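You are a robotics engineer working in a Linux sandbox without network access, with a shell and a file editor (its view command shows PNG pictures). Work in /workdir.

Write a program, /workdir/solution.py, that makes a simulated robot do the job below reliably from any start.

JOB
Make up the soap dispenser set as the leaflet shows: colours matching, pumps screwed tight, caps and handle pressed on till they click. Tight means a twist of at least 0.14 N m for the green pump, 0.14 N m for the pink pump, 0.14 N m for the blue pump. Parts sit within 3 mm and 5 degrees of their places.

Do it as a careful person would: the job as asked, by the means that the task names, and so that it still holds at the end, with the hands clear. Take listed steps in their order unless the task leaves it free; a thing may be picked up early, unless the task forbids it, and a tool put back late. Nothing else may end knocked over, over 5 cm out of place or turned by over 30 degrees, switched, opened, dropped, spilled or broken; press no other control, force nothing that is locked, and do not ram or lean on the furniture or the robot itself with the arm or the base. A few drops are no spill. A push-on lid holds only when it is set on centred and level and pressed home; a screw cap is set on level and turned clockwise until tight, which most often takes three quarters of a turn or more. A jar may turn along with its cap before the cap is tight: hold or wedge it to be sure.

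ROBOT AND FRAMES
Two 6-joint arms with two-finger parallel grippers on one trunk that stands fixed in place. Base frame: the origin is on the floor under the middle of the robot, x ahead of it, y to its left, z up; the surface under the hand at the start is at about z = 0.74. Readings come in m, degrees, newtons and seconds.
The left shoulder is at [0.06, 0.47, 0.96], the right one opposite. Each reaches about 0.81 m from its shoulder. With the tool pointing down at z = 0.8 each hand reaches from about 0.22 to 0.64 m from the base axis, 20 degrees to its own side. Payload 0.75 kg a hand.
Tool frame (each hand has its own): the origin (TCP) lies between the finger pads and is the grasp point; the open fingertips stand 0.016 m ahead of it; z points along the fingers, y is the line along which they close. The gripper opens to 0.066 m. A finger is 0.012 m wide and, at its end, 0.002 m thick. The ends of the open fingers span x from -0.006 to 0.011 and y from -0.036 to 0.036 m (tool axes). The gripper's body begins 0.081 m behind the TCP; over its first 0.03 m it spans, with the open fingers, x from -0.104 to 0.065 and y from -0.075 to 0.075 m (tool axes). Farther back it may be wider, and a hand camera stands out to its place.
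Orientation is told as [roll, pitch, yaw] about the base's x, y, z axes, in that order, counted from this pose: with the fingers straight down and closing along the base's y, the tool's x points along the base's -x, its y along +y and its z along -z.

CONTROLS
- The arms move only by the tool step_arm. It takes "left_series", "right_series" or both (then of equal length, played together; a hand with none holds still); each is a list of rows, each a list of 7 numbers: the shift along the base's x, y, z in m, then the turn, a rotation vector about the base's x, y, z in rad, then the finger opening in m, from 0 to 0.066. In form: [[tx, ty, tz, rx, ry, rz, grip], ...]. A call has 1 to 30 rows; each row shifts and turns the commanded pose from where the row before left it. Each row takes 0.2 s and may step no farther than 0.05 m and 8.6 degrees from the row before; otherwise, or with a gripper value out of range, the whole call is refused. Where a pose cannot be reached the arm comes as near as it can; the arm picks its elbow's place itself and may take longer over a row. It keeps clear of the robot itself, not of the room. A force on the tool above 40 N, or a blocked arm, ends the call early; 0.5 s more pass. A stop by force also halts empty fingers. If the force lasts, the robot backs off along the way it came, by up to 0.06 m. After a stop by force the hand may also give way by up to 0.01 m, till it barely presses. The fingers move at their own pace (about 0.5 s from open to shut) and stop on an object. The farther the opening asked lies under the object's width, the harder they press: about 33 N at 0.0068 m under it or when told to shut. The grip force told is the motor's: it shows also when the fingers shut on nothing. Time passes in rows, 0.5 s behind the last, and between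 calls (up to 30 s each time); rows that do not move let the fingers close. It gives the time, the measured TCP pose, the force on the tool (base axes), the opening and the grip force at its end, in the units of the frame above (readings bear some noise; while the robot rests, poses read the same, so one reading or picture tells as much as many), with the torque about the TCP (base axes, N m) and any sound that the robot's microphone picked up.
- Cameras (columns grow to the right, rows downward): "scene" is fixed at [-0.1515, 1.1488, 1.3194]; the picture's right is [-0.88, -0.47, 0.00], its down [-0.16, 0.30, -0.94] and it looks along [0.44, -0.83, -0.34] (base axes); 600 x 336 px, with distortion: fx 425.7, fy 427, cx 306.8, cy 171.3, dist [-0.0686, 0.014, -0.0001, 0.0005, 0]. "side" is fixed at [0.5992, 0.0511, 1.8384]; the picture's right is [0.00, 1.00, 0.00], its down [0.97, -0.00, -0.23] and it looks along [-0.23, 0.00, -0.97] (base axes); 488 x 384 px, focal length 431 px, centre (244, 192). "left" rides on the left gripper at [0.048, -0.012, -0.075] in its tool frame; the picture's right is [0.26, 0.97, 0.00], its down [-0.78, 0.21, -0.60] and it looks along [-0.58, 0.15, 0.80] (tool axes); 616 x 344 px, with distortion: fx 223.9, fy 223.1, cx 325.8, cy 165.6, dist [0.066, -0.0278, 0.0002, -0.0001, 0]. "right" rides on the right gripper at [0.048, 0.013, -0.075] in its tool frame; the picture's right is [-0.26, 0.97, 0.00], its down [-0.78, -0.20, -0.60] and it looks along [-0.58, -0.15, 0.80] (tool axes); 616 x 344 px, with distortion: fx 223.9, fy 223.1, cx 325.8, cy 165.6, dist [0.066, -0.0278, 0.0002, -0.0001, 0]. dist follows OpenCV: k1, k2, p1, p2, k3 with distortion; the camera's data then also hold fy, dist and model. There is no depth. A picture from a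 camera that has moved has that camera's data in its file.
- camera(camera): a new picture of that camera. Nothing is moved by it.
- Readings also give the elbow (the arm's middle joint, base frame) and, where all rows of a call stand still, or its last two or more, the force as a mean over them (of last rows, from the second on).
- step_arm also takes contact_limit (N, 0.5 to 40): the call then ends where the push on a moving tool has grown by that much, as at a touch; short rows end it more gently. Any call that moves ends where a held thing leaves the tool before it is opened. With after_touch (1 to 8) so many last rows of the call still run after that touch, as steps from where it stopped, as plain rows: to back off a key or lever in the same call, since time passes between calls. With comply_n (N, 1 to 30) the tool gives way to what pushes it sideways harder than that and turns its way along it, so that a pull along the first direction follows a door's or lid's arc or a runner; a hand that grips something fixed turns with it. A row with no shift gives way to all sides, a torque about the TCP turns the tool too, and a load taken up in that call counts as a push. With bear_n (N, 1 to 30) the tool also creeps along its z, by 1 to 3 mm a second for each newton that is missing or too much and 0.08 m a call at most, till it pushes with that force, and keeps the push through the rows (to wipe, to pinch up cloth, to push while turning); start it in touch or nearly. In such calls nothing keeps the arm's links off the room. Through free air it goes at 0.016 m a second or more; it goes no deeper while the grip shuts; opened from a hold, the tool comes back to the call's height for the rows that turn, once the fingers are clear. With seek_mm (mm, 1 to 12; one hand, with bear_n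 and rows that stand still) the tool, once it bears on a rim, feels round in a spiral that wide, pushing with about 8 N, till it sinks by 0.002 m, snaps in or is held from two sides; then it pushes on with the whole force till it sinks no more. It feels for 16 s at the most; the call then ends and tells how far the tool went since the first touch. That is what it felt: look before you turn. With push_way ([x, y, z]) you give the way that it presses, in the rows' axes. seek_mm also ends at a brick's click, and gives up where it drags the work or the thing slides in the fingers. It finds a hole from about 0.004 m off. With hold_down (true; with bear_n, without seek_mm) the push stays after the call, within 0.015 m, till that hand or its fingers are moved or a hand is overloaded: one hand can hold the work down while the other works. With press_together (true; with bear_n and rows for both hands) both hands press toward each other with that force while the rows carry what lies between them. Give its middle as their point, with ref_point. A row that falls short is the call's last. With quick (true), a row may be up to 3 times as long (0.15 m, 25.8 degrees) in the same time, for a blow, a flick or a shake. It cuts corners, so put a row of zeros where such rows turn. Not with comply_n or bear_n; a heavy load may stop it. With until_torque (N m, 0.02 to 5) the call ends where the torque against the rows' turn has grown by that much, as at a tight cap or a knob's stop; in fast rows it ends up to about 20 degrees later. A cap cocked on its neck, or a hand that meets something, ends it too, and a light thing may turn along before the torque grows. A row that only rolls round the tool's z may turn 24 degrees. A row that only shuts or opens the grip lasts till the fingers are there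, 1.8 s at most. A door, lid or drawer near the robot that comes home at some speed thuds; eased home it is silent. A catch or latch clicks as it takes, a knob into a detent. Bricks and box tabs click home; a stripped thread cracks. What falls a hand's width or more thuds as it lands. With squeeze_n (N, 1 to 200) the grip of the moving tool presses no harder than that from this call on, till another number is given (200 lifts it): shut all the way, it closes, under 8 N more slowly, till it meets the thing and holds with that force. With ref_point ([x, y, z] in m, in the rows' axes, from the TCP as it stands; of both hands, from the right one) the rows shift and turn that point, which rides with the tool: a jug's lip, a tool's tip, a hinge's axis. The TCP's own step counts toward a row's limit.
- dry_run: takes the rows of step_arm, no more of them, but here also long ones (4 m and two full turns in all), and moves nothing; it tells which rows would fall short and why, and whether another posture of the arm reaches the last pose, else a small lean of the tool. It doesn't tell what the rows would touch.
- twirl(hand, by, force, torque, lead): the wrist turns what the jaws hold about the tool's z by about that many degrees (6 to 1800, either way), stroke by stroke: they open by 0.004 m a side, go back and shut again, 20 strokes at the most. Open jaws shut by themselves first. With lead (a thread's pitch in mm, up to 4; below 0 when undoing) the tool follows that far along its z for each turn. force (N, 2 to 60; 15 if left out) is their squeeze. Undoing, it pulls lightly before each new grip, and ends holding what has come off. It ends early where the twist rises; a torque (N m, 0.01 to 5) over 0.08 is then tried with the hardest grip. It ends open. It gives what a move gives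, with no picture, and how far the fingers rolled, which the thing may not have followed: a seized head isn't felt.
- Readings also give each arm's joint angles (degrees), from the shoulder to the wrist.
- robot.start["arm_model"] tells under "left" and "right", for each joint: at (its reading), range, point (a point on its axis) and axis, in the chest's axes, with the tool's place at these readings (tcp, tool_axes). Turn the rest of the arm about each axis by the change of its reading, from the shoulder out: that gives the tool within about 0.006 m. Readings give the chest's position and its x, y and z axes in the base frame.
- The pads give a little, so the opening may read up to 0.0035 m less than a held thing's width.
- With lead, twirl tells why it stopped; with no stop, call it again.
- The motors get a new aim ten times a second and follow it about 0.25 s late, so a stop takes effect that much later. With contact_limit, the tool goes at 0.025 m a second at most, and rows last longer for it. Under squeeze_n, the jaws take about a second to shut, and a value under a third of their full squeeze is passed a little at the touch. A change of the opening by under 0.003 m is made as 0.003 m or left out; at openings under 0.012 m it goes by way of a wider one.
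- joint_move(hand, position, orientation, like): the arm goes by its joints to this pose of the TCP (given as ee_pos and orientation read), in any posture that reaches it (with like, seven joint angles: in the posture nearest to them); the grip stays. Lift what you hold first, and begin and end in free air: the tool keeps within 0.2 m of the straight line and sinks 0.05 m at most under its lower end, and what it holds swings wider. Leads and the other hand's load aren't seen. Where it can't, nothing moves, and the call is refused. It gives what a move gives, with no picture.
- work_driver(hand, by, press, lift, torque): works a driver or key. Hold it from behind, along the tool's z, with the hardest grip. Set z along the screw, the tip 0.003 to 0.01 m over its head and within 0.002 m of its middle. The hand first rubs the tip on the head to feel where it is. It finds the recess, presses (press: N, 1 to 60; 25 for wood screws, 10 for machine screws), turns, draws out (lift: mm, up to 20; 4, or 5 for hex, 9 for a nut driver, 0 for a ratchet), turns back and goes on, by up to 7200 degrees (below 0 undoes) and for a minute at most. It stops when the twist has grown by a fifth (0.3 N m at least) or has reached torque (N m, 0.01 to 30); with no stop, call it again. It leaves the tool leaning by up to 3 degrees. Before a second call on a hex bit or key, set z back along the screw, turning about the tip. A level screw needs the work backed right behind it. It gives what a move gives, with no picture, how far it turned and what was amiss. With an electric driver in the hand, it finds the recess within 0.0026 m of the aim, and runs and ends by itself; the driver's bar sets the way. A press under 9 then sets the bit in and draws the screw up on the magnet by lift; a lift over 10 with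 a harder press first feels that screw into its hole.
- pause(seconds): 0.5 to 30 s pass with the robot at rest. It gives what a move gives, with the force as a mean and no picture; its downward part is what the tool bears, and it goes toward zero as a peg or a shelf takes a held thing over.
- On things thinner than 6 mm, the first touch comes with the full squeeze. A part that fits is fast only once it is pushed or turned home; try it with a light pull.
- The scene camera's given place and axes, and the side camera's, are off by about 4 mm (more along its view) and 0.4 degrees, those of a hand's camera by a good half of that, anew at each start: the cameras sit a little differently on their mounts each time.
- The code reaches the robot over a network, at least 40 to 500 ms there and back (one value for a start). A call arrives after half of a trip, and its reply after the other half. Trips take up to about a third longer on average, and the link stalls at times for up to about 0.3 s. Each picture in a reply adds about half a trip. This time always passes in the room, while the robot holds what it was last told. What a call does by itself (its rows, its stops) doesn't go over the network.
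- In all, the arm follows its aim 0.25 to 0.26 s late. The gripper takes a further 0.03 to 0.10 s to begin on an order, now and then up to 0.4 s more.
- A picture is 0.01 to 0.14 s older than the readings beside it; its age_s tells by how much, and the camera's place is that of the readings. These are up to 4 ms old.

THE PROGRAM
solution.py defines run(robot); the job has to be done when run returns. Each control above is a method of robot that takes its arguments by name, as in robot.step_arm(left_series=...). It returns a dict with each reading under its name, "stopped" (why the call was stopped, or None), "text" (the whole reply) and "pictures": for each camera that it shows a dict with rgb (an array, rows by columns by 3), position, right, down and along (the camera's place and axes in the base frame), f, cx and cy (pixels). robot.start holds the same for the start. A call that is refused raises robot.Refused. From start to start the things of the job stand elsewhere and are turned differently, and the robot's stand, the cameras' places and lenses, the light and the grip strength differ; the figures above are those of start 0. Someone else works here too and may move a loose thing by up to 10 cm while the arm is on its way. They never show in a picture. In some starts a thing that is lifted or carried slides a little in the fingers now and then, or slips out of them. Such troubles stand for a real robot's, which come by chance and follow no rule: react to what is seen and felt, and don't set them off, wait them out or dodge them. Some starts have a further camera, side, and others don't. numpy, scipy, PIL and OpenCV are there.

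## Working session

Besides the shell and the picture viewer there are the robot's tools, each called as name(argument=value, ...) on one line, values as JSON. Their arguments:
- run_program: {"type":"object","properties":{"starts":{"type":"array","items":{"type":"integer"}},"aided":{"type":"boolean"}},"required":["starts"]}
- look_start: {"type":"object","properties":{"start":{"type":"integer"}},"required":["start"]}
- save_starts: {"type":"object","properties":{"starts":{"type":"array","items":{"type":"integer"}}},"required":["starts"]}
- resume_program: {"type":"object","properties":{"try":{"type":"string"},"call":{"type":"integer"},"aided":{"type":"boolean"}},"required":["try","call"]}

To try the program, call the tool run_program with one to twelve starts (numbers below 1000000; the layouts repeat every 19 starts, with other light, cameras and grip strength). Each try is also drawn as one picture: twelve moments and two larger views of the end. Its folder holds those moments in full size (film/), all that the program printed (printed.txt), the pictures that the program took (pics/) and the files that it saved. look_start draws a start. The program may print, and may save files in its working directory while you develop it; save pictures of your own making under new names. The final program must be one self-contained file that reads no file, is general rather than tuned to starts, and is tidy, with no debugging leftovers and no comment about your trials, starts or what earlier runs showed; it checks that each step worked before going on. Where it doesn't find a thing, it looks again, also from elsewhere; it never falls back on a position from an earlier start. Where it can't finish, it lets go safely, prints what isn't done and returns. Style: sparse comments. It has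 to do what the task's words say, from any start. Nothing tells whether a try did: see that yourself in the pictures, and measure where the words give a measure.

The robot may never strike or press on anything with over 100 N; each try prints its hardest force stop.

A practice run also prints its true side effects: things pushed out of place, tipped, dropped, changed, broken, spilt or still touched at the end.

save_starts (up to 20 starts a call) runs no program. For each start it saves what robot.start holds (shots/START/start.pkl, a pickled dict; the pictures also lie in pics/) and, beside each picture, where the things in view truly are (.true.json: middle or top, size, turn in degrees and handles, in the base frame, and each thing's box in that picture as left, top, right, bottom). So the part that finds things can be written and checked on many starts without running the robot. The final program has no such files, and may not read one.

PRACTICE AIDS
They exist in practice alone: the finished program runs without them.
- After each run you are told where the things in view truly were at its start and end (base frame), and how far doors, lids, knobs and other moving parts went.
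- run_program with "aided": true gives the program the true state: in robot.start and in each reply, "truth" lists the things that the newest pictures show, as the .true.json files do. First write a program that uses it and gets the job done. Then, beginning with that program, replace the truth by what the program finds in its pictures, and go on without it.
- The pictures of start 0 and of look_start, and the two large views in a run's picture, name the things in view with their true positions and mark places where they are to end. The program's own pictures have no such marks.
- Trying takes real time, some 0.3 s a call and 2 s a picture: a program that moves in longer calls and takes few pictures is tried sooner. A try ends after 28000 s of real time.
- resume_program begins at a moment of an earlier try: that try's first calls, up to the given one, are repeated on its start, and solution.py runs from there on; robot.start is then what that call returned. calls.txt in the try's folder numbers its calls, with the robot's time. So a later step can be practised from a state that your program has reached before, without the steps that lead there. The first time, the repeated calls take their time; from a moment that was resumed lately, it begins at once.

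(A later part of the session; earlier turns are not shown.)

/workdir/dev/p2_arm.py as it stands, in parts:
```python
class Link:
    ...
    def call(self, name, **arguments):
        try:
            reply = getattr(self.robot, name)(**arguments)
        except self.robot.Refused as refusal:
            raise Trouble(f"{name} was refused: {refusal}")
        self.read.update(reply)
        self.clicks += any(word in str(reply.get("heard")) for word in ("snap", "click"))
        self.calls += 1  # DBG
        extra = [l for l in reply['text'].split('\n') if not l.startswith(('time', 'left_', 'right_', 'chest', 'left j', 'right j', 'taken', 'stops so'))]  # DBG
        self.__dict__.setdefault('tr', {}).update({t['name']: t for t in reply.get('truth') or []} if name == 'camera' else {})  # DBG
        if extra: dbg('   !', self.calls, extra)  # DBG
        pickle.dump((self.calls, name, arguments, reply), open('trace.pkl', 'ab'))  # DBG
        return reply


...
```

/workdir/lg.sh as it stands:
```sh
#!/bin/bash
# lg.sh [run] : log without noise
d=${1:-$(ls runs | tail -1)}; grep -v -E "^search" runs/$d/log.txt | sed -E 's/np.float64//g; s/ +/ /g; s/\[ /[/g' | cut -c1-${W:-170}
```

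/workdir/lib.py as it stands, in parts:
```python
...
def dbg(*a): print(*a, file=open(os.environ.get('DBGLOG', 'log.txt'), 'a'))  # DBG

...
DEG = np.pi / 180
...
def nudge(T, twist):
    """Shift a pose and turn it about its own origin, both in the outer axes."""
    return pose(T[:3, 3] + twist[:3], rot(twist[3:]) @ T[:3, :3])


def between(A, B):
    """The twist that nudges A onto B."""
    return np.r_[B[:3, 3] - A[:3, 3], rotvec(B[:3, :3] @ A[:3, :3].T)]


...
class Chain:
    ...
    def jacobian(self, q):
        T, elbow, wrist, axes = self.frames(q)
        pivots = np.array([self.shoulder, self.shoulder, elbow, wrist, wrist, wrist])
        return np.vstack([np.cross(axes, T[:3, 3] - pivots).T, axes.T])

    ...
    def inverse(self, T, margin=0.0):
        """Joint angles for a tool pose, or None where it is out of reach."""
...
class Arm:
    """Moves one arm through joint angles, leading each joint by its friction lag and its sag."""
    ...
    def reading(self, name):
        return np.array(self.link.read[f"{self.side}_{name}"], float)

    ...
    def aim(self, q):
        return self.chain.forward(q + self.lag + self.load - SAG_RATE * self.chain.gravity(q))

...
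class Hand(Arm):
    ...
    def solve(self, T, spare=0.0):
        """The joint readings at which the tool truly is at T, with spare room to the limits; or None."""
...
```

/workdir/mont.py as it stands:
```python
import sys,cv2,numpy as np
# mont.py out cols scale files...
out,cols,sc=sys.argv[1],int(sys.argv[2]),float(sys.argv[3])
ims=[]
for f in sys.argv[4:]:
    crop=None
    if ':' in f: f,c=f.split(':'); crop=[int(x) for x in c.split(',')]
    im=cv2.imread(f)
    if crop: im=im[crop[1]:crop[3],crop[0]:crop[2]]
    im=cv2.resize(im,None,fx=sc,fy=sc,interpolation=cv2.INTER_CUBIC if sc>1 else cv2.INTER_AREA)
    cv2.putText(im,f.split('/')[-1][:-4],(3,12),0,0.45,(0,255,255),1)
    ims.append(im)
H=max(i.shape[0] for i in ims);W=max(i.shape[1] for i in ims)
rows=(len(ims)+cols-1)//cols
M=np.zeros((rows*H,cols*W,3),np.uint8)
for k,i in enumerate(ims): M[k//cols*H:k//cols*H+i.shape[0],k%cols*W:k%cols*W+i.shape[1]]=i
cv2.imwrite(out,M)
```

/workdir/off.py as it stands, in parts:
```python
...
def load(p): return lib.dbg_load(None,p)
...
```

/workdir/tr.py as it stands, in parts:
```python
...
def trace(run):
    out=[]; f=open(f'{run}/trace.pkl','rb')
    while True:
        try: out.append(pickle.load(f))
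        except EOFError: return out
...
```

```bash
cd /workdir; for s in 0 3 8 12; do echo == $s; W=150 ./lg.sh 025_start$s | grep -E "TROUBLE|MISSING|^label|wedge| ! " | grep -v -E "until_torque|torque against" | head -60; done
```

```text
== 0
TROUBLE 35 the green bottle does not go in
 ! 161 ['stopped in row 12 (left hand): the torque grew by the amount asked; the commanded pose is now the measured one']
wedge stopped in row 12 (left hand): the torque grew by the amount asked; the commanded pose is now the measured one -4.0 [rel 5 dz 26 label -131 tilt
wedge None 54.0 [rel 5 dz 25 label 170 tilt 2 nozzle err 84]
 ! 167 ['stopped in row 4 (left hand): the torque grew by the amount asked; the commanded pose is now the measured one']
wedge stopped in row 4 (left hand): the torque grew by the amount asked; the commanded pose is now the measured one 63.0 [rel 5 dz 26 label 162 tilt 1
label 159 82 [rel 5 dz 26 label 164 tilt 0 nozzle err -9]
label -179 4 [rel 5 dz 26 label 164 tilt 0 nozzle err -9]
label -21 8 [rel 5 dz 26 label -16 tilt 0 nozzle err -10]
label -19 2 [rel 5 dz 26 label -16 tilt 0 nozzle err -10]
label 0 3 [rel 5 dz 26 label 3 tilt 0 nozzle err -10]
 ! 260 ['stopped in row 11 (left hand): the torque grew by the amount asked; the commanded pose is now the measured one']
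wedge stopped in row 11 (left hand): the torque grew by the amount asked; the commanded pose is now the measured one -9.0 [rel 237 dz 25 label 60 tilt
 ! 263 ['stopped in row 3 (left hand): the torque grew by the amount asked; the commanded pose is now the measured one']
wedge stopped in row 3 (left hand): the torque grew by the amount asked; the commanded pose is now the measured one -5.0 [rel 238 dz 26 label 55 tilt 
label 82 80 [rel 237 dz 26 label 55 tilt 0 nozzle err -4]
label 56 2 [rel 237 dz 26 label 55 tilt 0 nozzle err -4]
label -12 29 [rel 238 dz 26 label -2 tilt 0 nozzle err -4]
label -2 9 [rel 238 dz 26 label -2 tilt 0 nozzle err -4]
label -4 21 [rel 238 dz 26 label -2 tilt 0 nozzle err -4]
label -3 14 [rel 238 dz 26 label -2 tilt 0 nozzle err -4]
label -2 7 [rel 238 dz 26 label -2 tilt 0 nozzle err -4]
label -2 2 [rel 238 dz 26 label -2 tilt 0 nozzle err -4]
TROUBLE 317 the blue pump does not go in
 ! 374 ['stopped in row 12 (left hand): the torque grew by the amount asked; the commanded pose is now the measured one']
wedge stopped in row 12 (left hand): the torque grew by the amount asked; the commanded pose is now the measured one -7.0 [rel 186 dz 26 label 63 tilt
 ! 377 ['stopped in row 3 (left hand): the torque grew by the amount asked; the commanded pose is now the measured one']
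wedge stopped in row 3 (left hand): the torque grew by the amount asked; the commanded pose is now the measured one -4.0 [rel 187 dz 25 label 60 tilt 
label -115 17 [rel 187 dz 26 label 59 tilt 0 nozzle err -19]
label -117 3 [rel 187 dz 26 label 59 tilt 0 nozzle err -19]
label -114 5 [rel 187 dz 26 label 176 tilt 0 nozzle err -20]
label -51 12 [rel 187 dz 26 label -70 tilt 0 nozzle err -20]
label -66 3 [rel 187 dz 26 label -70 tilt 0 nozzle err -19]
label -55 12 [rel 187 dz 26 label -4 tilt 0 nozzle err -19]
label -84 7 [rel 187 dz 26 label -4 tilt 0 nozzle err -19]
label -96 3 [rel 187 dz 26 label -4 tilt 0 nozzle err -19]
label -111 6 [rel 187 dz 26 label 91 tilt 0 nozzle err -18]
TROUBLE 475 the green cap does not go in
 ! 492 ['heard: snap']
 ! 516 ['heard: snap']
 ! 539 ['heard: snap']
TROUBLE 595 the handle does not go in
TROUBLE 611 the handle does not go in
 ! 623 ['heard: snap']
== 3
TROUBLE 41 the green bottle does not go in
 ! 171 ['stopped in row 8 (right hand): the torque grew by the amount asked; the commanded pose is now the measured one']
wedge stopped in row 8 (right hand): the torque grew by the amount asked; the commanded pose is now the measured one -14.0 [rel 162 dz 25 label 136 ti
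 ! 174 ['stopped in row 3 (right hand): the torque grew by the amount asked; the commanded pose is now the measured one']
wedge stopped in row 3 (right hand): the torque grew by the amount asked; the commanded pose is now the measured one -11.0 [rel 162 dz 26 label 135 ti
label 106 5 [rel 162 dz 26 label 136 tilt 0 nozzle err -3]
label 29 35 [rel 162 dz 26 label 30 tilt 0 nozzle err -3]
label 28 2 [rel 162 dz 26 label 30 tilt 0 nozzle err -3]
label -1 3 [rel 162 dz 26 label 3 tilt 0 nozzle err -4]
 ! 261 ['stopped in row 11 (right hand): the torque grew by the amount asked; the commanded pose is now the measured one']
wedge stopped in row 11 (right hand): the torque grew by the amount asked; the commanded pose is now the measured one -8.0 [rel 115 dz 25 label -169 t
 ! 264 ['stopped in row 3 (right hand): the torque grew by the amount asked; the commanded pose is now the measured one']
wedge stopped in row 3 (right hand): the torque grew by the amount asked; the commanded pose is now the measured one -5.0 [rel 115 dz 26 label -170 ti
label -172 63 [rel 114 dz 26 label -168 tilt 0 nozzle err -2]
label -168 3 [rel 114 dz 26 label -168 tilt 0 nozzle err -2]
label -59 12 [rel 115 dz 26 label -1 tilt 0 nozzle err -3]
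label -18 11 [rel 115 dz 26 label -1 tilt 0 nozzle err -2]
label -1 2 [rel 115 dz 26 label -1 tilt 0 nozzle err -3]
 ! 341 ['stopped in row 11 (right hand): the torque grew by the amount asked; the commanded pose is now the measured one']
wedge stopped in row 11 (right hand): the torque grew by the amount asked; the commanded pose is now the measured one -10.0 [rel 230 dz 26 label 80 ti
wedge None 49.0 [rel 231 dz 25 label 20 tilt 1 nozzle err 84]
wedge None 109.0 [rel 230 dz 26 label -40 tilt 2 nozzle err 145]
wedge None 164.0 [rel 230 dz 26 label -94 tilt 1 nozzle err -161]
label -133 15 [rel 230 dz 26 label -96 tilt 0 nozzle err 0]
label -98 6 [rel 230 dz 26 label -96 tilt 0 nozzle err 0]
label -95 3 [rel 230 dz 26 label -96 tilt 0 nozzle err 1]
label -57 12 [rel 230 dz 26 label -1 tilt 0 nozzle err 0]
label -82 6 [rel 230 dz 26 label -1 tilt 0 nozzle err -0]
label -96 5 [rel 230 dz 26 label -1 tilt 0 nozzle err -0]
label -111 5 [rel 230 dz 26 label 96 tilt 0 nozzle err -2]
label -108 6 [rel 230 dz 26 label -154 tilt 0 nozzle err -2]
label -61 12 [rel 230 dz 26 label -45 tilt 0 nozzle err -2]
 ! 429 ['heard: snap']
 ! 451 ['heard: snap']
 ! 480 ['heard: snap']
TROUBLE 519 the ticket does not go in
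TROUBLE 531 the ticket does not go in
 ! 539 ['stopped in row 2 (right hand): the held thing left the tool; the commanded pose is now the measured one']
TROUBLE 545 the ticket slipped out of the hand
== 8
 ! 163 ['stopped in row 10 (left hand): the torque grew by the amount asked; the commanded pose is now the measured one']
wedge stopped in row 10 (left hand): the torque grew by the amount asked; the commanded pose is now the measured one -7.0 [rel 148 dz 25 label 87 tilt
 ! 166 ['stopped in row 3 (left hand): the torque grew by the amount asked; the commanded pose is now the measured one']
wedge stopped in row 3 (left hand): the torque grew by the amount asked; the commanded pose is now the measured one -4.0 [rel 148 dz 25 label 85 tilt 
label 176 62 [rel 148 dz 26 label 84 tilt 0 nozzle err -3]
label 131 39 [rel 148 dz 26 label 84 tilt 0 nozzle err -3]
label 76 13 [rel 148 dz 26 label 84 tilt 0 nozzle err -3]
label 83 3 [rel 148 dz 26 label 84 tilt 0 nozzle err -3]
label -7 14 [rel 148 dz 26 label 1 tilt 0 nozzle err -3]
label -4 3 [rel 148 dz 26 label 1 tilt 0 nozzle err -3]
label 2 4 [rel 148 dz 26 label 5 tilt 0 nozzle err -3]
 ! 258 ['stopped in row 20 (left hand): the torque grew by the amount asked; the commanded pose is now the measured one']
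wedge stopped in row 20 (left hand): the torque grew by the amount asked; the commanded pose is now the measured one 23.0 [rel 285 dz 26 label -22 til
wedge None 82.0 [rel 284 dz 25 label -80 tilt 3 nozzle err 116]
wedge None 141.0 [rel 285 dz 25 label -140 tilt 3 nozzle err 175]
label -138 3 [rel 285 dz 26 label -139 tilt 0 nozzle err -4]
label -51 12 [rel 285 dz 26 label -1 tilt 0 nozzle err -4]
label -23 7 [rel 285 dz 26 label -1 tilt 0 nozzle err -4]
label -2 4 [rel 285 dz 26 label -1 tilt 0 nozzle err -4]
 ! 345 ['stopped in row 12 (right hand): the torque grew by the amount asked; the commanded pose is now the measured one']
wedge stopped in row 12 (right hand): the torque grew by the amount asked; the commanded pose is now the measured one -5.0 [rel 32 dz 25 label -79 til
 ! 348 ['stopped in row 3 (right hand): the torque grew by the amount asked; the commanded pose is now the measured one']
wedge stopped in row 3 (right hand): the torque grew by the amount asked; the commanded pose is now the measured one -2.0 [rel 32 dz 26 label -82 tilt
label -171 64 [rel 32 dz 26 label -80 tilt 0 nozzle err -13]
label -109 33 [rel 32 dz 26 label -80 tilt 0 nozzle err -13]
label -95 4 [rel 32 dz 26 label -80 tilt 0 nozzle err -14]
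label -57 12 [rel 32 dz 26 label 15 tilt 0 nozzle err -14]
label -89 9 [rel 32 dz 26 label 15 tilt 0 nozzle err -14]
label -58 12 [rel 32 dz 26 label 15 tilt 0 nozzle err -14]
label -39 3 [rel 32 dz 26 label 15 tilt 0 nozzle err -14]
label -69 19 [rel 31 dz 26 label 54 tilt 0 nozzle err -13]
label -90 15 [rel 31 dz 26 label 54 tilt 0 nozzle err -13]
TROUBLE 409 the green cap does not go in
TROUBLE 427 the green cap does not go in
 ! 437 ['heard: snap']
 ! 462 ['heard: snap']
 ! 491 ['heard: snap']
TROUBLE 527 the ticket does not go in
TROUBLE 541 the ticket does not go in
TROUBLE 558 the ticket does not go in
TROUBLE 577 the ticket does not go in
TROUBLE 589 the ticket does not go in
TROUBLE 601 the ticket does not go in
TROUBLE 618 the ticket does not go in
== 12
MISSING blue bottle
 ! 224 ['stopped in row 16 (left hand): the torque grew by the amount asked; the commanded pose is now the measured one']
wedge stopped in row 16 (left hand): the torque grew by the amount asked; the commanded pose is now the measured one 5.0 [rel 214 dz 26 label 59 tilt 
 ! 227 ['stopped in row 3 (left hand): the torque grew by the amount asked; the commanded pose is now the measured one']
wedge stopped in row 3 (left hand): the torque grew by the amount asked; the commanded pose is now the measured one 8.0 [rel 213 dz 25 label 57 tilt 2
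label 172 64 [rel 213 dz 26 label 58 tilt 0 nozzle err 4]
label 75 42 [rel 213 dz 26 label 58 tilt 0 nozzle err 4]
label 55 3 [rel 213 dz 26 label 58 tilt 0 nozzle err 4]
label -1 3 [rel 214 dz 26 label 3 tilt 0 nozzle err 3]
wedge None 25.0 [rel 106 dz 25 label -149 tilt 4 nozzle err 17]
 ! 320 ['stopped in row 3 (right hand): the torque grew by the amount asked; the commanded pose is now the measured one']
wedge stopped in row 3 (right hand): the torque grew by the amount asked; the commanded pose is now the measured one 28.0 [rel 105 dz 26 label -151 ti
 ! 323 ['stopped in row 10 (right hand): the torque grew by the amount asked; the commanded pose is now the measured one']
wedge stopped in row 10 (right hand): the torque grew by the amount asked; the commanded pose is now the measured one 54.0 [rel 105 dz 25 label -151 t
label -180 51 [rel 105 dz 26 label -153 tilt 0 nozzle err -68]
label -116 11 [rel 105 dz 26 label -154 tilt 0 nozzle err -67]
label -122 4 [rel 105 dz 26 label -154 tilt 1 nozzle err -68]
label -59 12 [rel 106 dz 26 label -31 tilt 0 nozzle err -70]
label -76 3 [rel 106 dz 26 label -31 tilt 0 nozzle err -70]
label -128 5 [rel 105 dz 26 label 46 tilt 0 nozzle err -69]
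label -124 6 [rel 106 dz 26 label 174 tilt 0 nozzle err -70]
label -55 12 [rel 106 dz 26 label -62 tilt 0 nozzle err -70]
label -60 3 [rel 106 dz 26 label -62 tilt 0 nozzle err -70]
 ! 463 ['stopped in row 8 (right hand): the torque grew by the amount asked; the commanded pose is now the measured one']
wedge stopped in row 8 (right hand): the torque grew by the amount asked; the commanded pose is now the measured one -16.0 [rel 241 dz 25 label 62 til
 ! 466 ['stopped in row 3 (right hand): the torque grew by the amount asked; the commanded pose is now the measured one']
wedge stopped in row 3 (right hand): the torque grew by the amount asked; the commanded pose is now the measured one -13.0 [rel 237 dz 25 label 63 til
label 49 12 [rel 237 dz 26 label 65 tilt 0 nozzle err -8]
label 65 2 [rel 237 dz 26 label 65 tilt 0 nozzle err -8]
label -57 12 [rel 237 dz 26 label 0 tilt 0 nozzle err -7]
label -28 7 [rel 237 dz 26 label 0 tilt 0 nozzle err -7]
label -3 9 [rel 237 dz 26 label 0 tilt 0 nozzle err -7]
label 5 3 [rel 237 dz 26 label 0 tilt 0 nozzle err -7]
label 0 3 [rel 237 dz 26 label -4 tilt 0 nozzle err -8]
 ! 524 ['heard: snap']
 ! 548 ['heard: snap']
 ! 580 ['heard: snap']
TROUBLE 611 the ticket does not go in
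 ! 656 ['heard: snap']
```

```bash
cd /workdir && sed -i "s/hand.link.read\[\"stopped\"\], hand.q\[5\]/bool(hand.link.read[\"stopped\"]), hand.q[5]/" dev/p9z_steps.py; sed -i "s/'taken', 'stops so'))\]/'taken', 'stops so')) and 'torque grew' not in l]/" dev/p2_arm.py; W=190 ./lg.sh 025_start8 | sed -n '/CHECKPOINT ticket/,$p' | grep -v "truth carrier" | head -75
```

```text
CHECKPOINT ticket 495 time 1023.1 12:49:59
plan ticket 39 left tilt 12 0.0 [-40. 59. 43. -11. 68. 51.]
travel right 1 29 [300. -500. 1100.] [0.45 0.28 -2.29 -0.05 0.3 0.21]
travel left 3 38 [508.26 53.28 827.34] [-0.48 -4.37 4.75 -0.27 0.35 0.2 ]
fit 499 ['l'] boar:69/169 carr:23/23 tick:27/53 pibo:12/12
 truth ticket true [150. 20. 21.] tilt 0 yaw -90.0 est-true [0.5 0.4 0.1] lean 0.6
 settle [0.8 4.7 -13.7 0.3 -0.4 -0.2]
 settle [-0.9 -1.5 -2.4 -0.8 -0.9 -0.1]
 settle [-0.9 -1.5 -18.4 -0.8 -0.9 -0.1]
 settle [-0.8 -0.4 -7.7 0.2 0. 0. ]
 settle [1.7 0.4 0.3 0.2 0.5 0. ]
 settle [1.3 -1.4 -0.7 0.1 0.2 -0. ]
 settle [-0. 0. 1.5 0.8 0.7 -0.2]
gripped ticket 0.0018 32.7 [-0.61 0.42 -1.04 -0.8 -0.54 0.2 ]
travel left 4 39 [312.8 36.31 837.4 ] [-0.58 -0.88 -0.19 0.22 0.43 -0.09]
travel right 2 35 [294.67 -107.39 868.5 ] [1.38 -0.95 1.76 0.23 0.05 0. ]
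fit 512 ['l', 'r'] boar:125/147 carr:99/108 tick:58/81 hand:21/24 grbo:0/41 pibo:12/63 blbo:33/43 grpu:0/16 pipu:13/21 blpu:16/16 grca:1/11 pica:14/33 blca:31/31
 truth ticket true [-40. 3. 56.] tilt 10 yaw -93.0 est-true [-0.6 -0.5 -0. ] lean 9.9
 settle [-0.1 0.9 -12.3 -0.1 -0.1 -0.3]
 settle [-0.2 1.2 -4.4 0.3 0. -0.3]
 settle [-0.5 -0.8 -0.2 0.1 0.4 0.2]
 settle [-0.3 -0.7 0.8 0.1 0.3 0. ]
 settle [0.4 -1.3 1.8 -0. 0.1 -0.1]
 settle [-0.2 1.3 -1. 0. -0.1 -0.2]
 settle [-0.8 2.1 -1.3 0.1 -0.1 -0.2]
 settle [0.5 0.9 0.8 -0.3 -0.3 0.5]
 settle [-1.4 -0.9 0.7 -0.6 -0.1 -0.2]
 settle [1.5 -1.4 1.2 -0.8 -0.8 -0.2]
lower ticket [2.52 -1.59 3.06] [1. -0.9 4.9]
lower ticket [2.55 -2.88 5.65] [0.1 0.3 7.2]
fit 525 ['l', 'r'] boar:113/138 carr:94/109 tick:58/84 hand:8/22 grbo:0/47 pibo:12/61 blbo:36/47 grpu:0/18 pipu:6/23 blpu:18/18 pica:7/22 blca:35/35
 truth ticket true [-38. 1. 41.] tilt 11 yaw -93.0 est-true [-0.2 -0.3 -0.2] lean 10.5
corners [2.66 32.04 13.69 2.66 -37.95 14.58]
TROUBLE 527 the ticket does not go in
travel left 1 3 [312.46 37.63 836.75] [-0.28 -1.04 0.48 -0.24 -0.08 -0.42]
travel right 1 1 [294.57 -109.02 868.09] [-0. -0. -0.1 -0.01 0.01 -0. ]
fit 531 ['l', 'r'] boar:126/142 carr:105/110 tick:62/78 hand:19/21 grbo:0/42 pibo:19/62 blbo:38/48 grpu:0/17 pipu:12/22 blpu:18/18 grca:2/13 pica:16/39 blca:34/34
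 truth ticket true [-40. 2. 59.] tilt 10 yaw -93.0 est-true [-0.4 0.4 -0.4] lean 10.4
 settle [-0.3 1. -15. 0.2 0.4 0.3]
 settle [0.9 0.5 -2.9 0.2 -0.1 0.1]
 settle [0.8 -2.2 2.1 -0.5 -0.1 0. ]
 settle [-0.1 0.7 0.6 -0.1 -0.2 -0.2]
 settle [-0.5 0.1 -0.3 -0.5 -0.2 -0.1]
lower ticket [1.63 -1.94 3.52] [-0.3 -0.7 4.1]
lower ticket [1.79 -3.13 6.51] [-1.6 0.2 6.7]
fit 539 ['l', 'r'] boar:120/138 carr:94/104 tick:54/85 hand:8/18 grbo:0/49 pibo:12/57 blbo:37/48 grpu:0/18 pipu:8/23 blpu:16/16 pica:7/21 blca:35/35
 truth ticket true [-38. 0. 41.] tilt 11 yaw -93.0 est-true [-0.5 0.5 0.7] lean 10.5
corners [2.39 32.49 14.72 2.12 -37.5 15.31]
TROUBLE 541 the ticket does not go in
travel left 1 3 [312.56 36.67 836.35] [0.72 -0.26 0.59 -0.01 -0.17 -0.07]
travel right 1 1 [294.24 -109.31 867.06] [0. 0. 0. 0. 0. 0.]
fit 545 ['l', 'r'] boar:127/144 carr:105/114 tick:54/77 hand:18/20 grbo:0/40 pibo:12/61 blbo:37/48 grpu:0/17 pipu:14/22 blpu:18/18 grca:2/13 pica:14/34 blca:36/36
 truth ticket true [-39. 2. 58.] tilt 10 yaw -93.0 est-true [-0.3 -0.1 0.3] lean 10.3
 settle [-0.9 1.3 -14.6 0.1 0.3 0.2]
 settle [-0.3 1.3 -2.5 -0.3 -0.1 0.1]
 settle [1.1 -0.5 0.2 -0.7 -0.5 0.1]
 settle [-0.7 0.1 1. -0.5 -0.3 0.1]
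 settle [1.2 -2.3 1.8 -1. -0.9 -0.5]
 settle [-0.8 0.6 -0.4 -0.6 -0.4 0.1]
 settle [-0.2 1.2 -0.4 -0.6 -0.6 0.2]
 settle [-0.5 -0.1 -0.3 -0.9 -0.5 0.1]
lower ticket [2.58 -2.87 3.36] [2.1 -3.3 7.8]
lower ticket [2.2 -3.27 6.33] [-1.2 1. 8.8]
fit 556 ['l', 'r'] boar:123/139 carr:90/103 tick:57/84 hand:7/17 grbo:0/47 pibo:10/60 blbo:37/47 grpu:0/18 pipu:7/17 blpu:16/16 pica:8/21 blca:34/35
 truth ticket true [-37. 1. 41.] tilt 10 yaw -93.0 est-true [-0.8 -0.7 0.2] lean 10.1
corners [2.6 32.5 14.26 2.97 -37.49 14.87]
TROUBLE 558 the ticket does not go in
travel left 1 3 [312.6 36.77 836.66] [0.2 -2.8 0.68 -0.45 -0.36 -0.04]
travel right 1 1 [293.71 -109.46 866.55] [0. 0. -0.1 -0.01 0.02 0. ]
fit 562 ['l', 'r'] boar:127/142 carr:99/106 tick:63/78 hand:17/20 grbo:0/42 pibo:19/64 blbo:33/44 grpu:0/17 pipu:14/21 blpu:18/18 grca:2/13 pica:15/47 blca:34/35
 truth ticket true [-40. 0. 58.] tilt 11 yaw -93.0 est-true [-0.1 -0.7 0.2] lean 10.7
 settle [0. 4.5 -14.5 0.8 0.6 0.4]
 settle [0.3 -1.8 -0.9 -0.1 -0.4 0.1]
 settle [-1.3 -1.7 1. -0. -0.1 -0.3]
 settle [2.5 1.4 0.9 0.1 0.1 0.3]
```

```bash
cd /workdir && python3 mont.py m1.png 2 0.65 runs/025_start8/ov/051[12]*.jpg runs/025_start8/ov/052[45]*.jpg; for s in 0 3 12; do echo == $s; W=150 ./lg.sh 025_start$s | sed -n '/CHECKPOINT ticket/,/CHECKPOINT handle/p' | grep -v -E "truth carrier|^fit|^travel" | awk '/settle/{l=$0;n++;next}{if(l){print n l; l="";n=0}; print}'; done
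```

```text
== 0
CHECKPOINT ticket 543 time 1089.8 12:51:30
plan ticket 32 left tilt 12 0.0 [-37. 53. 54. -10. 67. 58.]
 truth ticket true [150. 20. 21.] tilt 0 yaw -90.0 est-true [0.5 0.4 -0. ] lean 0.4
4 settle [-0.1 0.3 -1. -0.3 -0.3 0. ]
gripped ticket 0.0017 33.0 [0.1 -0.3 0.56 0.44 0.3 0.12]
 truth ticket true [-41. 0. 55.] tilt 9 yaw -91.0 est-true [0.3 -0.8 -0.4] lean 9.4
10 settle [0.2 0.3 1.5 -0.1 0.2 -0.5]
lower ticket [-0.1 -2.07 2.07] [-0.2 -0.8 2.5]
lower ticket [0.28 -2.15 4.67] [-1.8 2.4 7.1]
 truth ticket true [-40. -2. 39.] tilt 10 yaw -92.0 est-true [0. -0.3 0.4] lean 10.4
corners [0.87 33.43 12.6 0.74 -36.57 12.86]
confirm ticket (np.int64(20), np.int64(9)) 2.0
 truth ticket true [-36. -1. 27.] tilt 5 yaw -91.0 est-true [-0.5 -0.5 2. ] lean 1.1
CHECKPOINT handle 573 time 1147.1 12:52:57
== 3
CHECKPOINT ticket 484 time 930.2 12:47:40
plan ticket 27 right tilt 0 0.0 [46. 57. 44. -1. 76. -45.]
 truth ticket true [150. 20. 21.] tilt 0 yaw -90.0 est-true [-0.1 0.4 0.1] lean 0.9
10 settle [-0.4 -1.9 -0.9 -0.4 -0.4 0. ]
gripped ticket 0.0019 32.2 [0.73 1.99 1.12 0.44 0.22 0.02]
 truth ticket true [-48. -5. 49.] tilt 9 yaw -91.0 est-true [-0.4 -0.4 -1. ] lean 7.7
10 settle [0.3 1.2 1.1 0.7 0.1 0. ]
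lower ticket [0.4 2.98 2.39] [0.6 0.4 1.8]
lower ticket [0.21 3.74 4.54] [-0.1 0.1 4.1]
 truth ticket true [-44. 3. 40.] tilt 12 yaw -92.0 est-true [-0.1 -0.9 -1.3] lean 10.1
corners [0.35 38.56 13.47 1.62 -31.37 10.64]
TROUBLE 519 the ticket does not go in
 truth ticket true [-45. 0. 59.] tilt 12 yaw -93.0 est-true [-0.4 0.1 0.6] lean 12.2
3 settle [0.1 -0.1 0.2 -0.1 -0.3 0.2]
lower ticket [1.1 1.02 2.4 ] [-1.5 -0.8 6.1]
lower ticket [1.12 1.48 5.18] [-1.8 -2.1 10.4]
 truth ticket true [-44. 1. 39.] tilt 10 yaw -92.0 est-true [0.2 0.2 -0.5] lean 11.3
corners [0.75 39.05 14.99 1.69 -30.67 8.8 ]
TROUBLE 531 the ticket does not go in
 truth ticket true [-45. -2. 58.] tilt 11 yaw -92.0 est-true [-2.4 -0.6 -1.3] lean 3.7
4 settle [6.7 -3.7 -3.9 -1.2 0.5 -1. ]
 ! 539 ['stopped in row 2 (right hand): the held thing left the tool; the commanded pose is now the measured one']
6 settle [-0.6 -1.5 -0.8 -0.4 -0.5 -0.2]
TROUBLE 545 the ticket slipped out of the hand
== 12
CHECKPOINT ticket 584 time 1197.8 12:54:43
plan ticket 98 right tilt 48 -32.0 [29. 62. 49. 54. 52. -89.]
 truth ticket true [150. 20. 21.] tilt 0 yaw -90.0 est-true [-0.2 0.6 0. ] lean 0.6
6 settle [0. -0.9 -0.2 0.2 0.1 -0.1]
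gripped ticket 0.0018 33.2 [-0.11 1.18 0.13 -0.25 -0.14 0.08]
 truth ticket true [-34. 7. 56.] tilt 10 yaw -92.0 est-true [-0.7 -0.1 -0.4] lean 10.0
6 settle [0.2 0.1 -0.1 0. -0. -0.5]
lower ticket [1.71 0.52 3.02] [0.6 -0.1 4.1]
lower ticket [2.55 2.56 6.2 ] [-0.7 -2.3 5. ]
 truth ticket true [-32. 9. 41.] tilt 10 yaw -92.0 est-true [-1.5 0.3 0.5] lean 10.0
corners [1.92 38.05 15.58 2.46 -31.93 13.96]
TROUBLE 611 the ticket does not go in
 truth ticket true [-35. 4. 57.] tilt 10 yaw -93.0 est-true [-0.8 0.4 -1.3] lean 10.3
9 settle [0.4 0.4 0.3 -0.6 -0.3 -0.2]
lower ticket [0.59 0. 1.3 ] [-3.1 -3.6 1.4]
lower ticket [-0.27 1.14 2.98] [-5.5 -6.2 6.6]
 truth ticket true [-34. 8. 39.] tilt 10 yaw -92.0 est-true [-1.2 0.1 -1.6] lean 9.8
corners [-0.23 36.1 10.9 0.1 -33.9 10.58]
confirm ticket (np.int64(34), np.int64(19)) 1.3
 truth ticket true [-30. 7. 27.] tilt 5 yaw -92.0 est-true [-1.1 0.2 1.3] lean 0.3
CHECKPOINT handle 630 time 1285.7 12:56:23
```

View /workdir/m1.png

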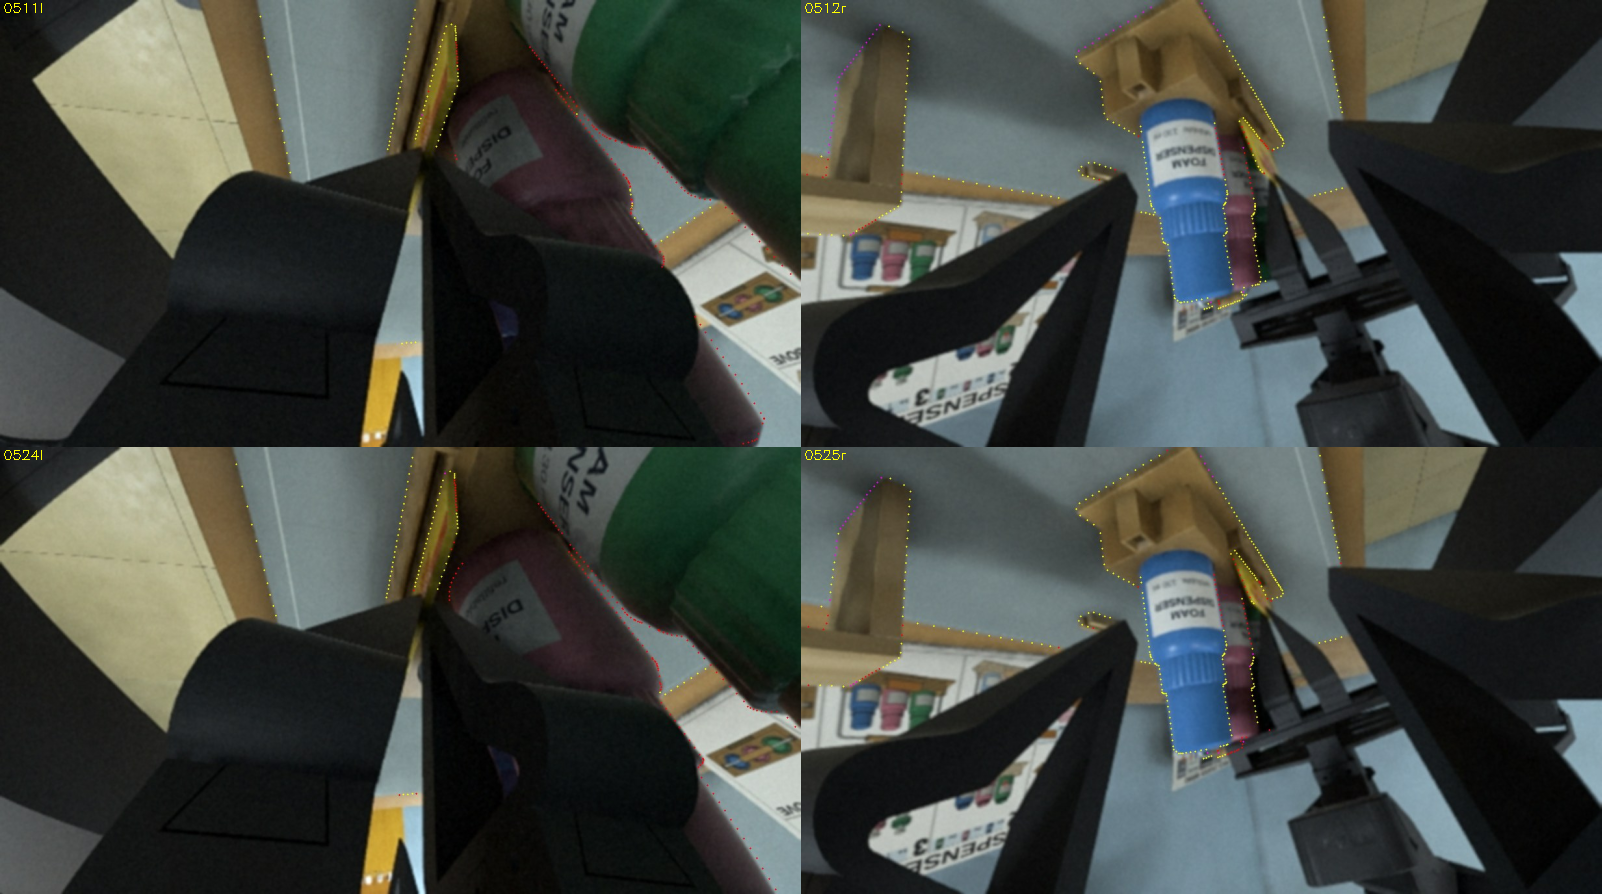

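```bash
cd /workdir && cat > lo.sh <<'EOF'
#!/bin/bash
# lo.sh run : compact log (last settle only)
W=${W:-150} ./lg.sh $1 | grep -v -E "truth carrier|^fit|^travel|torque grew" | sed -E 's/np.int64//g' | awk '/settle/{l=$0;n++;next}{if(l){print n l; l="";n=0}; print}'
EOF
chmod +x lo.sh; for s in 0 3 8; do echo == $s; ./lo.sh 025_start$s | grep -B4 -E "TROUBLE.*(bottle|pump|cap|handle)"; done; echo; for s in 0 3 8 12; do ./lo.sh 025_start$s | grep -E "^lower .*(cap|handle)" | cut -d' ' -f2- | sed -E 's/\] \[.* ([^ ]+) ?\]/] \1/' | paste -sd' ' ; done
```

```text
== 0
 truth green bottle true [2. 57. 104.] tilt 0 yaw -116.0 est-true [-0.2 1. -0.3] lean 0.4
5 settle [-0.1 0.1 1. 0. 0.2 -0. ]
lower green bottle [1.18 -1.22 5.83] [0. 1.4 11.6]
lower green bottle [10.97 -8.26 23.95] [0.9 2.5 24.6]
TROUBLE 35 the green bottle does not go in
--
6 settle [-0.3 -0.1 0.1 0.3 -0.5 -0.1]
 truth blue pump true [0. -60. 121.] tilt 2 yaw -121.0 est-true [0.4 -1.1 -0.7] lean 1.5
6 settle [0.5 0.1 1.8 -0.3 0.4 0.3]
lower blue pump [2.57 4.22 14.39] [-1.1 -3. 14.5]
TROUBLE 317 the blue pump does not go in
--
10 settle [-0.1 -0.5 -1.4 1.4 -0.7 0. ]
lower green cap [-1.66 -1.62 -1.82] [4.8 10. -0.3]
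lower green cap [-3.91 -0.37 -4.85] [0.5 1.1 3.3]
lower green cap [-0.2 2.6 7.35] [0.6 1.3 9.6]
TROUBLE 475 the green cap does not go in
--
gripped handle 0.0158 32.6 [-0.57 0.76 -1.21 -0.06 0.16 0.06]
 truth handle true [6. -4. 144.] tilt 2 yaw -92.0 est-true [0.2 0. -0.1] lean 2.9
4 settle [0.1 -0. -0.3 -0.1 -0.3 -0.2]
lower handle [3.27 -3.6 9.72] [4.3 -5.5 11. ]
TROUBLE 595 the handle does not go in
 truth handle true [0. 2. 145.] tilt 3 yaw -91.0 est-true [0.4 1.6 -0.1] lean 3.4
10 settle [-1.6 0.9 -1. 0.5 0.3 -0.1]
lower handle [5.12 -7.29 11.51] [3.2 -2.6 15.9]
TROUBLE 611 the handle does not go in
== 3
 truth green bottle true [2. 58. 100.] tilt 0 yaw 140.0 est-true [-0.8 0. 0.4] lean 0.4
10 settle [0.6 -1. -0.3 -1.3 -0.4 -0.1]
lower green bottle [-0.58 -1.09 6.03] [4. -6.8 1.7]
lower green bottle [3.14 -7.39 24.26] [-1.6 4. 23.5]
TROUBLE 41 the green bottle does not go in
== 8
3 settle [-0.8 0.2 -0.7 0.2 0.2 -0.3]
lower green cap [0.97 -1.8 -0.94] [-0.6 0.3 1.6]
lower green cap [1.17 -1.65 -1.02] [0.8 -0.1 2.7]
lower green cap [1.95 1.56 7.81] [0.7 -0.4 5.8]
TROUBLE 409 the green cap does not go in
--
10 settle [0.7 -0.8 1.5 2.1 -1. 0.2]
lower green cap [-0.11 0.16 -0.8 ] [4.9 10.2 -0.9]
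lower green cap [2.11 -1.37 -2.47] [0.2 -1.2 1.4]
lower green cap [2.65 3.28 7.38] [1.7 2.1 9.1]
TROUBLE 427 the green cap does not go in

green cap [-1.66 -1.62 -1.82] -0.3 green cap [-3.91 -0.37 -4.85] 3.3 green cap [-0.2 2.6 7.35] 9.6 green cap [-0.85 -1.9 0.67] -0.4 green cap [-2.33 -1.75 -1.96] 2. green cap [-0.52 -0.47 2.26] 3.7 pink cap [-0.25 -0.16 -0.16] 0.5 pink cap [-0.02 -0.35 -1.78] 0. pink cap [0.04 1.42 1.57] 6. blue cap [0.52 0.5 2.98] 0.6 blue cap [-0.89 1.3 3.55] -0.6 blue cap [-0.82 1.77 2.75] 3.1 handle [3.27 -3.6 9.72] 11. handle [5.12 -7.29 11.51] 15.9 handle [1.09 0.64 -2.51] 2.4 handle [0.89 0.41 -0.32] 7.9
green cap [-1.93 -0.57 -1.78] 1.7 green cap [-0.46 -1.84 -2.46] 1.3 green cap [0.01 0.69 2.72] 6.2 pink cap [0.3 -0.85 0.92] 2.7 pink cap [0.35 0.07 1.81] 1.5 pink cap [0.01 -0.06 2.42] 3.8 blue cap [-0.57 -0.76 -1.05] 0.3 blue cap [0.12 -0.69 0.06] 2.9 blue cap [0.03 0.89 2.35] 5.
green cap [0.97 -1.8 -0.94] 1.6 green cap [1.17 -1.65 -1.02] 2.7 green cap [1.95 1.56 7.81] 5.8 green cap [-0.11 0.16 -0.8 ] -0.9 green cap [2.11 -1.37 -2.47] 1.4 green cap [2.65 3.28 7.38] 9.1 green cap [1.94 -0.01 2.34] 0.8 green cap [1.22 -0.69 -2.98] 1. green cap [1.79 1.99 2.32] 7.1 pink cap [0.27 -0.77 -0.02] -0.1 pink cap [-1.57 -0.33 -2.66] -0.5 pink cap [-0.77 0.93 2.07] 4.2 blue cap [-0.1 -0.28 -3.21] 0.8 blue cap [0.72 0.08 -3.51] 2. blue cap [0.88 1.43 1.21] 8.7
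green cap [-0.29 1.51 1.46] 0.2 green cap [-0.91 0.63 0.04] 0.4 green cap [-0.54 1.18 2.55] 4.1 pink cap [0.08 1.77 4.72] 0.5 pink cap [-2.6 0.05 0.87] 1.2 pink cap [-1.21 1.69 3.38] 3.1 blue cap [-2.92 -1.3 -1.91] 1.5 blue cap [-2.82 -1.34 -1.82] 2.1 blue cap [-0.93 1.15 1.54] 8.7 handle [1.38 -0.71 1.08] 2.2 handle [1.04 -0.38 -0.33] 0.7
```

```bash
cd /workdir && cat > ja.py <<'EOF'
import os; os.environ['DBGLOG']='/tmp/dbg.txt'
from lib import *
class L: pass
def moves(run):
    f=open(f'runs/{run}/trace.pkl','rb'); l=L(); l.read={}; out=[]
    while 1:
        try: n,name,args,rep=pickle.load(f)
        except EOFError: return out
        rep.pop('pictures',None); rep.pop('truth',None); l.read.update(rep)
        if n==0:
            arms={s:Arm(l,s) for s in('left','right')}; C={s:a.aim(a.q) for s,a in arms.items()}; Q={s:a.q for s,a in arms.items()}
        for s,a in arms.items():
            if s+'_series' in args:
                rows=np.array(args[s+'_series']); C0=C[s]
                for r in rows: C[s]=nudge(C[s],r[:6])
                out.append(dict(n=n,side=s,q0=Q[s],q1=a.q,C0=C0,C1=C[s],rows=rows,stop=rep['stopped'],F=a.reading('wrist_force'),Tq=a.reading('wrist_torque'),t=rep['time'],chain=a.chain,raw=a.reading('joint angles'),ee=a.reading('ee_pos'),ori=a.reading('orientation')))
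                if rep['stopped']: C[s]=a.aim(a.q)
            Q[s]=a.q
if __name__=='__main__':
    for m in moves('025_start8'):
        if 510<m['n']<524 or 24<m['n']<32:
            c=m['chain']; J=c.jacobian(m['q0']); dc=np.linalg.solve(J,between(m['C0'],m['C1']))
            print(m['n'],len(m['rows']),'cmd',dc/DEG,'got',(m['q1']-m['q0'])/DEG,'abs',(c.inverse(m['C1'],-1)-m['q1'])/DEG,m['raw'][2],round(m['q1'][2]/DEG))
EOF
python3 ja.py
```

```text
25 7 cmd [-0.49 -8.54  2.92  1.17  3.84 -3.51] got [ 0.05 -7.23  1.43  0.94  4.43 -3.2 ] abs [-0.18 -1.93  0.3  -0.03  0.28 -0.46] 0.0 116
26 30 cmd [-68.98 -82.17  76.25 -15.14 -43.16  84.45] got [-93.9  -30.79 -11.29  35.39 -30.15   7.3 ] abs [-0.2  -1.61 -1.14  0.34 -0.22  0.15] 0.0 104
27 18 cmd [-15.11   5.11  18.6    5.97 -32.31  -2.78] got [-14.06  10.45  10.65  17.61 -30.45 -13.  ] abs [-0.13 -0.57  0.15 -0.65 -0.66  0.47] 0.0 115
28 30 cmd [ 50.64  10.47  34.69   6.59 -89.71 -17.08] got [  21.34   46.19   -1.2    59.46  -76.03 -102.2 ] abs [ 0.08 -0.61 -0.12  0.3   0.18 -0.52] 0.0 104
31 2 cmd [-0.    0.41  0.   -2.64  1.    2.34] got [-0.06  0.24  0.19 -1.39  0.29  0.4 ] abs [-0.03 -0.5  -0.15 -1.79  0.06  2.3 ] 0.0 115
513 2 cmd [ 0.04  0.84  0.83  0.23 -1.8   0.24] got [ 0.02  0.7   0.66  0.   -1.72  0.  ] abs [ 0.28 -1.26  0.58  0.19 -0.33  0.7 ] 0.0 96
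514 2 cmd [ 0.02  0.39  0.19  0.16 -0.35  0.22] got [-0.03  0.21  0.64  0.59 -0.87  0.  ] abs [ 0.33 -1.08  0.14 -0.25  0.19  0.92] 0.0 96
515 2 cmd [ 0.    0.04 -0.   -0.48 -0.12  0.01] got [ 0.05  0.12  0.01 -0.19 -0.1   0.  ] abs [ 0.28 -1.17  0.14 -0.53  0.16  0.92] 0.0 96
516 2 cmd [ 0.   -0.    0.   -0.22 -0.13  0.14] got [-0.01  0.1   0.01 -0.1   0.11  0.  ] abs [ 0.3  -1.26  0.13 -0.65 -0.07  1.05] 0.0 96
517 2 cmd [ 0.   -0.03 -1.2  -0.13  0.61  0.15] got [-0.    0.12 -0.92 -0.3   0.88  0.1 ] abs [ 0.3  -1.37 -0.19 -0.48 -0.34  1.09] 0.0 95
518 2 cmd [ 0.02  0.1  -0.    0.16  0.21  0.15] got [ 0.05  0.06 -0.14 -0.11 -0.04  0.1 ] abs [ 0.28 -1.33 -0.05 -0.22 -0.09  1.15] 0.0 95
519 2 cmd [-0.    0.1  -0.    0.2   0.44  0.13] got [-0.01  0.2   0.01 -0.2   0.23  0.8 ] abs [ 0.29 -1.44 -0.06  0.18  0.12  0.49] 0.0 95
520 2 cmd [ 0.01 -0.   -0.19  0.3   0.42 -1.13] got [ 0.07  0.   -0.04  0.72  0.24 -1.  ] abs [ 0.22 -1.44 -0.21 -0.2   0.32  0.34] 0.0 95
521 2 cmd [-0.   -0.   -0.16 -0.8   0.2   1.02] got [-0.01  0.06 -0.16 -0.8   0.65  0.4 ] abs [ 0.23 -1.49 -0.22 -0.21 -0.12  0.94] 0.0 95
522 4 cmd [-0.15  0.25  1.77  0.72 -2.51 -0.69] got [-0.01 -0.03  0.95  0.9  -2.66 -0.2 ] abs [ 0.09 -1.24  0.64 -0.34  0.01  0.42] 0.0 96
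523 3 cmd [ 0.07  0.37  0.01  0.   -0.39  0.08] got [-0.03  0.06  0.08  0.09 -0.52 -0.2 ] abs [ 0.19 -0.93  0.58 -0.44  0.14  0.71] 0.0 96
```

```bash
cd /workdir && cat > tt.py <<'EOF'
# tt.py run a b name... : truth per call
import pickle,sys,numpy as np
run,a,b,*names=sys.argv[1:]
f=open(f'runs/{run}/trace.pkl','rb')
while 1:
    try: n,name,args,rep=pickle.load(f)
    except EOFError: break
    if n>int(b): break
    if n>=int(a):
        tr={t['name']:t for t in rep.get('truth') or []}; s='left' if 'left_series' in args else 'right'
        print(n,s[0] if name=='step_arm' else name[:3],*( [rep[s+'_ee_pos'],rep[s+'_wrist_force'],rep[s+'_width']] if name=='step_arm' else []),*[(np.round(np.array(t['centre'])*1000).astype(int).tolist(),t['tilt'],round(t['yaw'])) for k in names for nm,t in tr.items() if k in nm],rep.get('heard') or '')
EOF
python3 tt.py 025_start0 30 46 "green bottle" carrier; python3 tt.py 025_start3 37 42 "green bottle" carrier;  python3 tt.py 025_start3 527 541 "ticket" carrier
```

```text
30 l [0.3626, 0.1443, 0.8974] [0.5, 0.8, 0.9] 0.0317 ([359, 139, 839], 0, -116) ([354, 80, 766], 0, -90) 
31 l [0.3628, 0.1437, 0.8974] [0.8, -0.9, 2.3] 0.0317 ([360, 137, 839], 0, -116) ([354, 80, 766], 0, -90) 
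32 l [0.3634, 0.143, 0.8882] [0.0, 1.4, 11.6] 0.0317 ([360, 137, 830], 0, -116) ([354, 80, 766], 0, -90) 
33 l [0.3699, 0.1393, 0.8879] [0.9, 2.5, 24.6] 0.0317 ([364, 135, 831], 4, -117) ([354, 80, 766], 0, -90) 
34 l [0.3706, 0.1396, 0.8884] [-0.7, -0.1, -3.5] 0.0317 ([364, 136, 831], 4, -117) ([354, 80, 766], 0, -90) 
35 l [0.3704, 0.1399, 0.8988] [-1.0, -0.7, -3.2] 0.0317 ([364, 136, 842], 4, -117) ([354, 80, 766], 0, -90) 
36 r [0.3811, -0.3735, 1.1428] [4.2, 1.3, 3.1] 0.066 ([366, 135, 845], 4, -117) ([354, 80, 766], 0, -90) 
37 r [0.2964, -0.4923, 1.1029] [3.3, 0.7, 3.5] 0.066 ([367, 135, 846], 4, -117) ([354, 80, 766], 0, -90) 
38 l [0.362, 0.1449, 0.9082] [-0.1, -0.7, -3.4] 0.0317 ([353, 143, 851], 7, -118) ([354, 80, 766], 0, -90) 
39 r [0.2888, 0.015, 0.8901] [-0.8, -3.9, 1.1] 0.066 ([354, 141, 853], 7, -118) ([354, 80, 766], 0, -90) 
40 r [0.2746, 0.0247, 0.8716] [1.7, 0.7, 2.2] 0.066 ([354, 141, 854], 7, -118) ([354, 80, 766], 0, -90) 
41 cam ([354, 141, 854], 7, -118) ([354, 80, 766], 0, -90) 
42 cam ([354, 141, 854], 7, -118) ([354, 80, 766], 0, -90) 
43 l [0.3623, 0.1449, 0.8969] [6.0, -4.5, -0.3] 0.0317 ([360, 139, 840], 0, -118) ([354, 80, 766], 0, -90) 
44 l [0.362, 0.1445, 0.8969] [3.5, -1.9, -1.1] 0.0317 ([359, 138, 840], 0, -118) ([354, 80, 766], 0, -90) 
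45 l [0.3627, 0.1438, 0.896] [4.9, -4.7, -0.7] 0.0317 ([360, 137, 840], 0, -118) ([354, 80, 766], 0, -90) 
46 l [0.3622, 0.1439, 0.8789] [1.4, 0.0, 1.6] 0.0317 ([360, 137, 822], 0, -118) ([354, 80, 766], 0, -90) 
37 l [0.3073, -0.0147, 0.8961] [-3.4, 7.0, -1.1] 0.0317 ([310, -12, 840], 1, 140) ([304, -70, 766], 0, -90) 
38 l [0.3063, -0.0135, 0.8859] [4.0, -6.8, 1.7] 0.0317 ([310, -13, 830], 0, 140) ([304, -70, 766], 0, -90) 
39 l [0.3087, -0.0168, 0.8861] [-1.6, 4.0, 23.5] 0.0315 ([311, -14, 830], 2, 139) ([304, -70, 766], 0, -90) 
40 l [0.309, -0.0171, 0.8894] [1.1, -2.2, -2.8] 0.0315 ([312, -15, 833], 1, 138) ([305, -71, 766], 0, -90) 
41 l [0.3089, -0.0166, 0.8956] [0.3, 0.5, -3.3] 0.0315 ([312, -15, 839], 1, 138) ([305, -71, 766], 0, -90) 
42 l [0.307, -0.0128, 0.9072] [-4.5, 8.4, -1.9] 0.0315 ([308, -9, 851], 4, 139) ([305, -71, 766], 0, -90) 
527 r [0.2596, -0.0651, 0.8227] [-1.8, -2.1, 10.4] 0.0019 ([266, -69, 788], 10, -92) ([300, -71, 766], 0, -91) 
528 cam ([266, -69, 788], 10, -92) ([300, -71, 766], 0, -91) 
529 cam ([266, -69, 788], 10, -92) ([300, -71, 766], 0, -91) 
530 r [0.2598, -0.0651, 0.8236] [3.2, 6.1, -1.8] 0.0019 ([266, -69, 789], 10, -91) ([300, -71, 766], 0, -91) 
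531 r [0.2586, -0.0664, 0.8346] [0.4, -1.1, -3.2] 0.0019 ([265, -71, 800], 10, -91) ([300, -71, 766], 0, -91) 
532 r [0.2585, -0.065, 0.8411] [-2.1, -5.2, 1.8] 0.0019 ([265, -72, 807], 11, -92) ([300, -71, 766], 0, -91) 
533 l [0.0432, 0.0675, 0.9163] [0.8, 0.7, 0.6] 0.0659 ([265, -72, 807], 11, -92) ([300, -71, 766], 0, -91) 
534 cam ([265, -72, 807], 11, -92) ([300, -71, 766], 0, -91) 
535 cam ([265, -72, 807], 11, -92) ([300, -71, 766], 0, -91) 
536 r [0.258, -0.0629, 0.8374] [1.8, 3.1, 3.6] 0.0019 ([269, -68, 804], 18, -92) ([300, -71, 766], 0, -91) 
537 r [0.2568, -0.0638, 0.8364] [-0.7, 0.4, 9.2] 0.0019 ([268, -68, 803], 20, -92) ([301, -71, 766], 0, -91) 
538 r [0.2494, -0.0622, 0.8317] [-7.9, -5.7, 21.4] 0.0027 ([265, -67, 801], 35, -92) ([301, -71, 766], 0, -91) 
539 r [0.261, -0.0721, 0.813] [-1.6, -0.7, 2.4] 0.0 ([270, -61, 767], 144, -89) ([311, -72, 766], 0, -89) 
540 r [0.257, -0.0655, 0.8265] [-0.1, -0.1, -3.4] 0.0 ([270, -61, 767], 144, -89) ([311, -72, 766], 0, -89) 
541 r [0.2569, -0.0628, 0.8288] [0.5, 0.3, -2.3] 0.0 ([270, -61, 767], 144, -89) ([311, -72, 766], 0, -89) 
```

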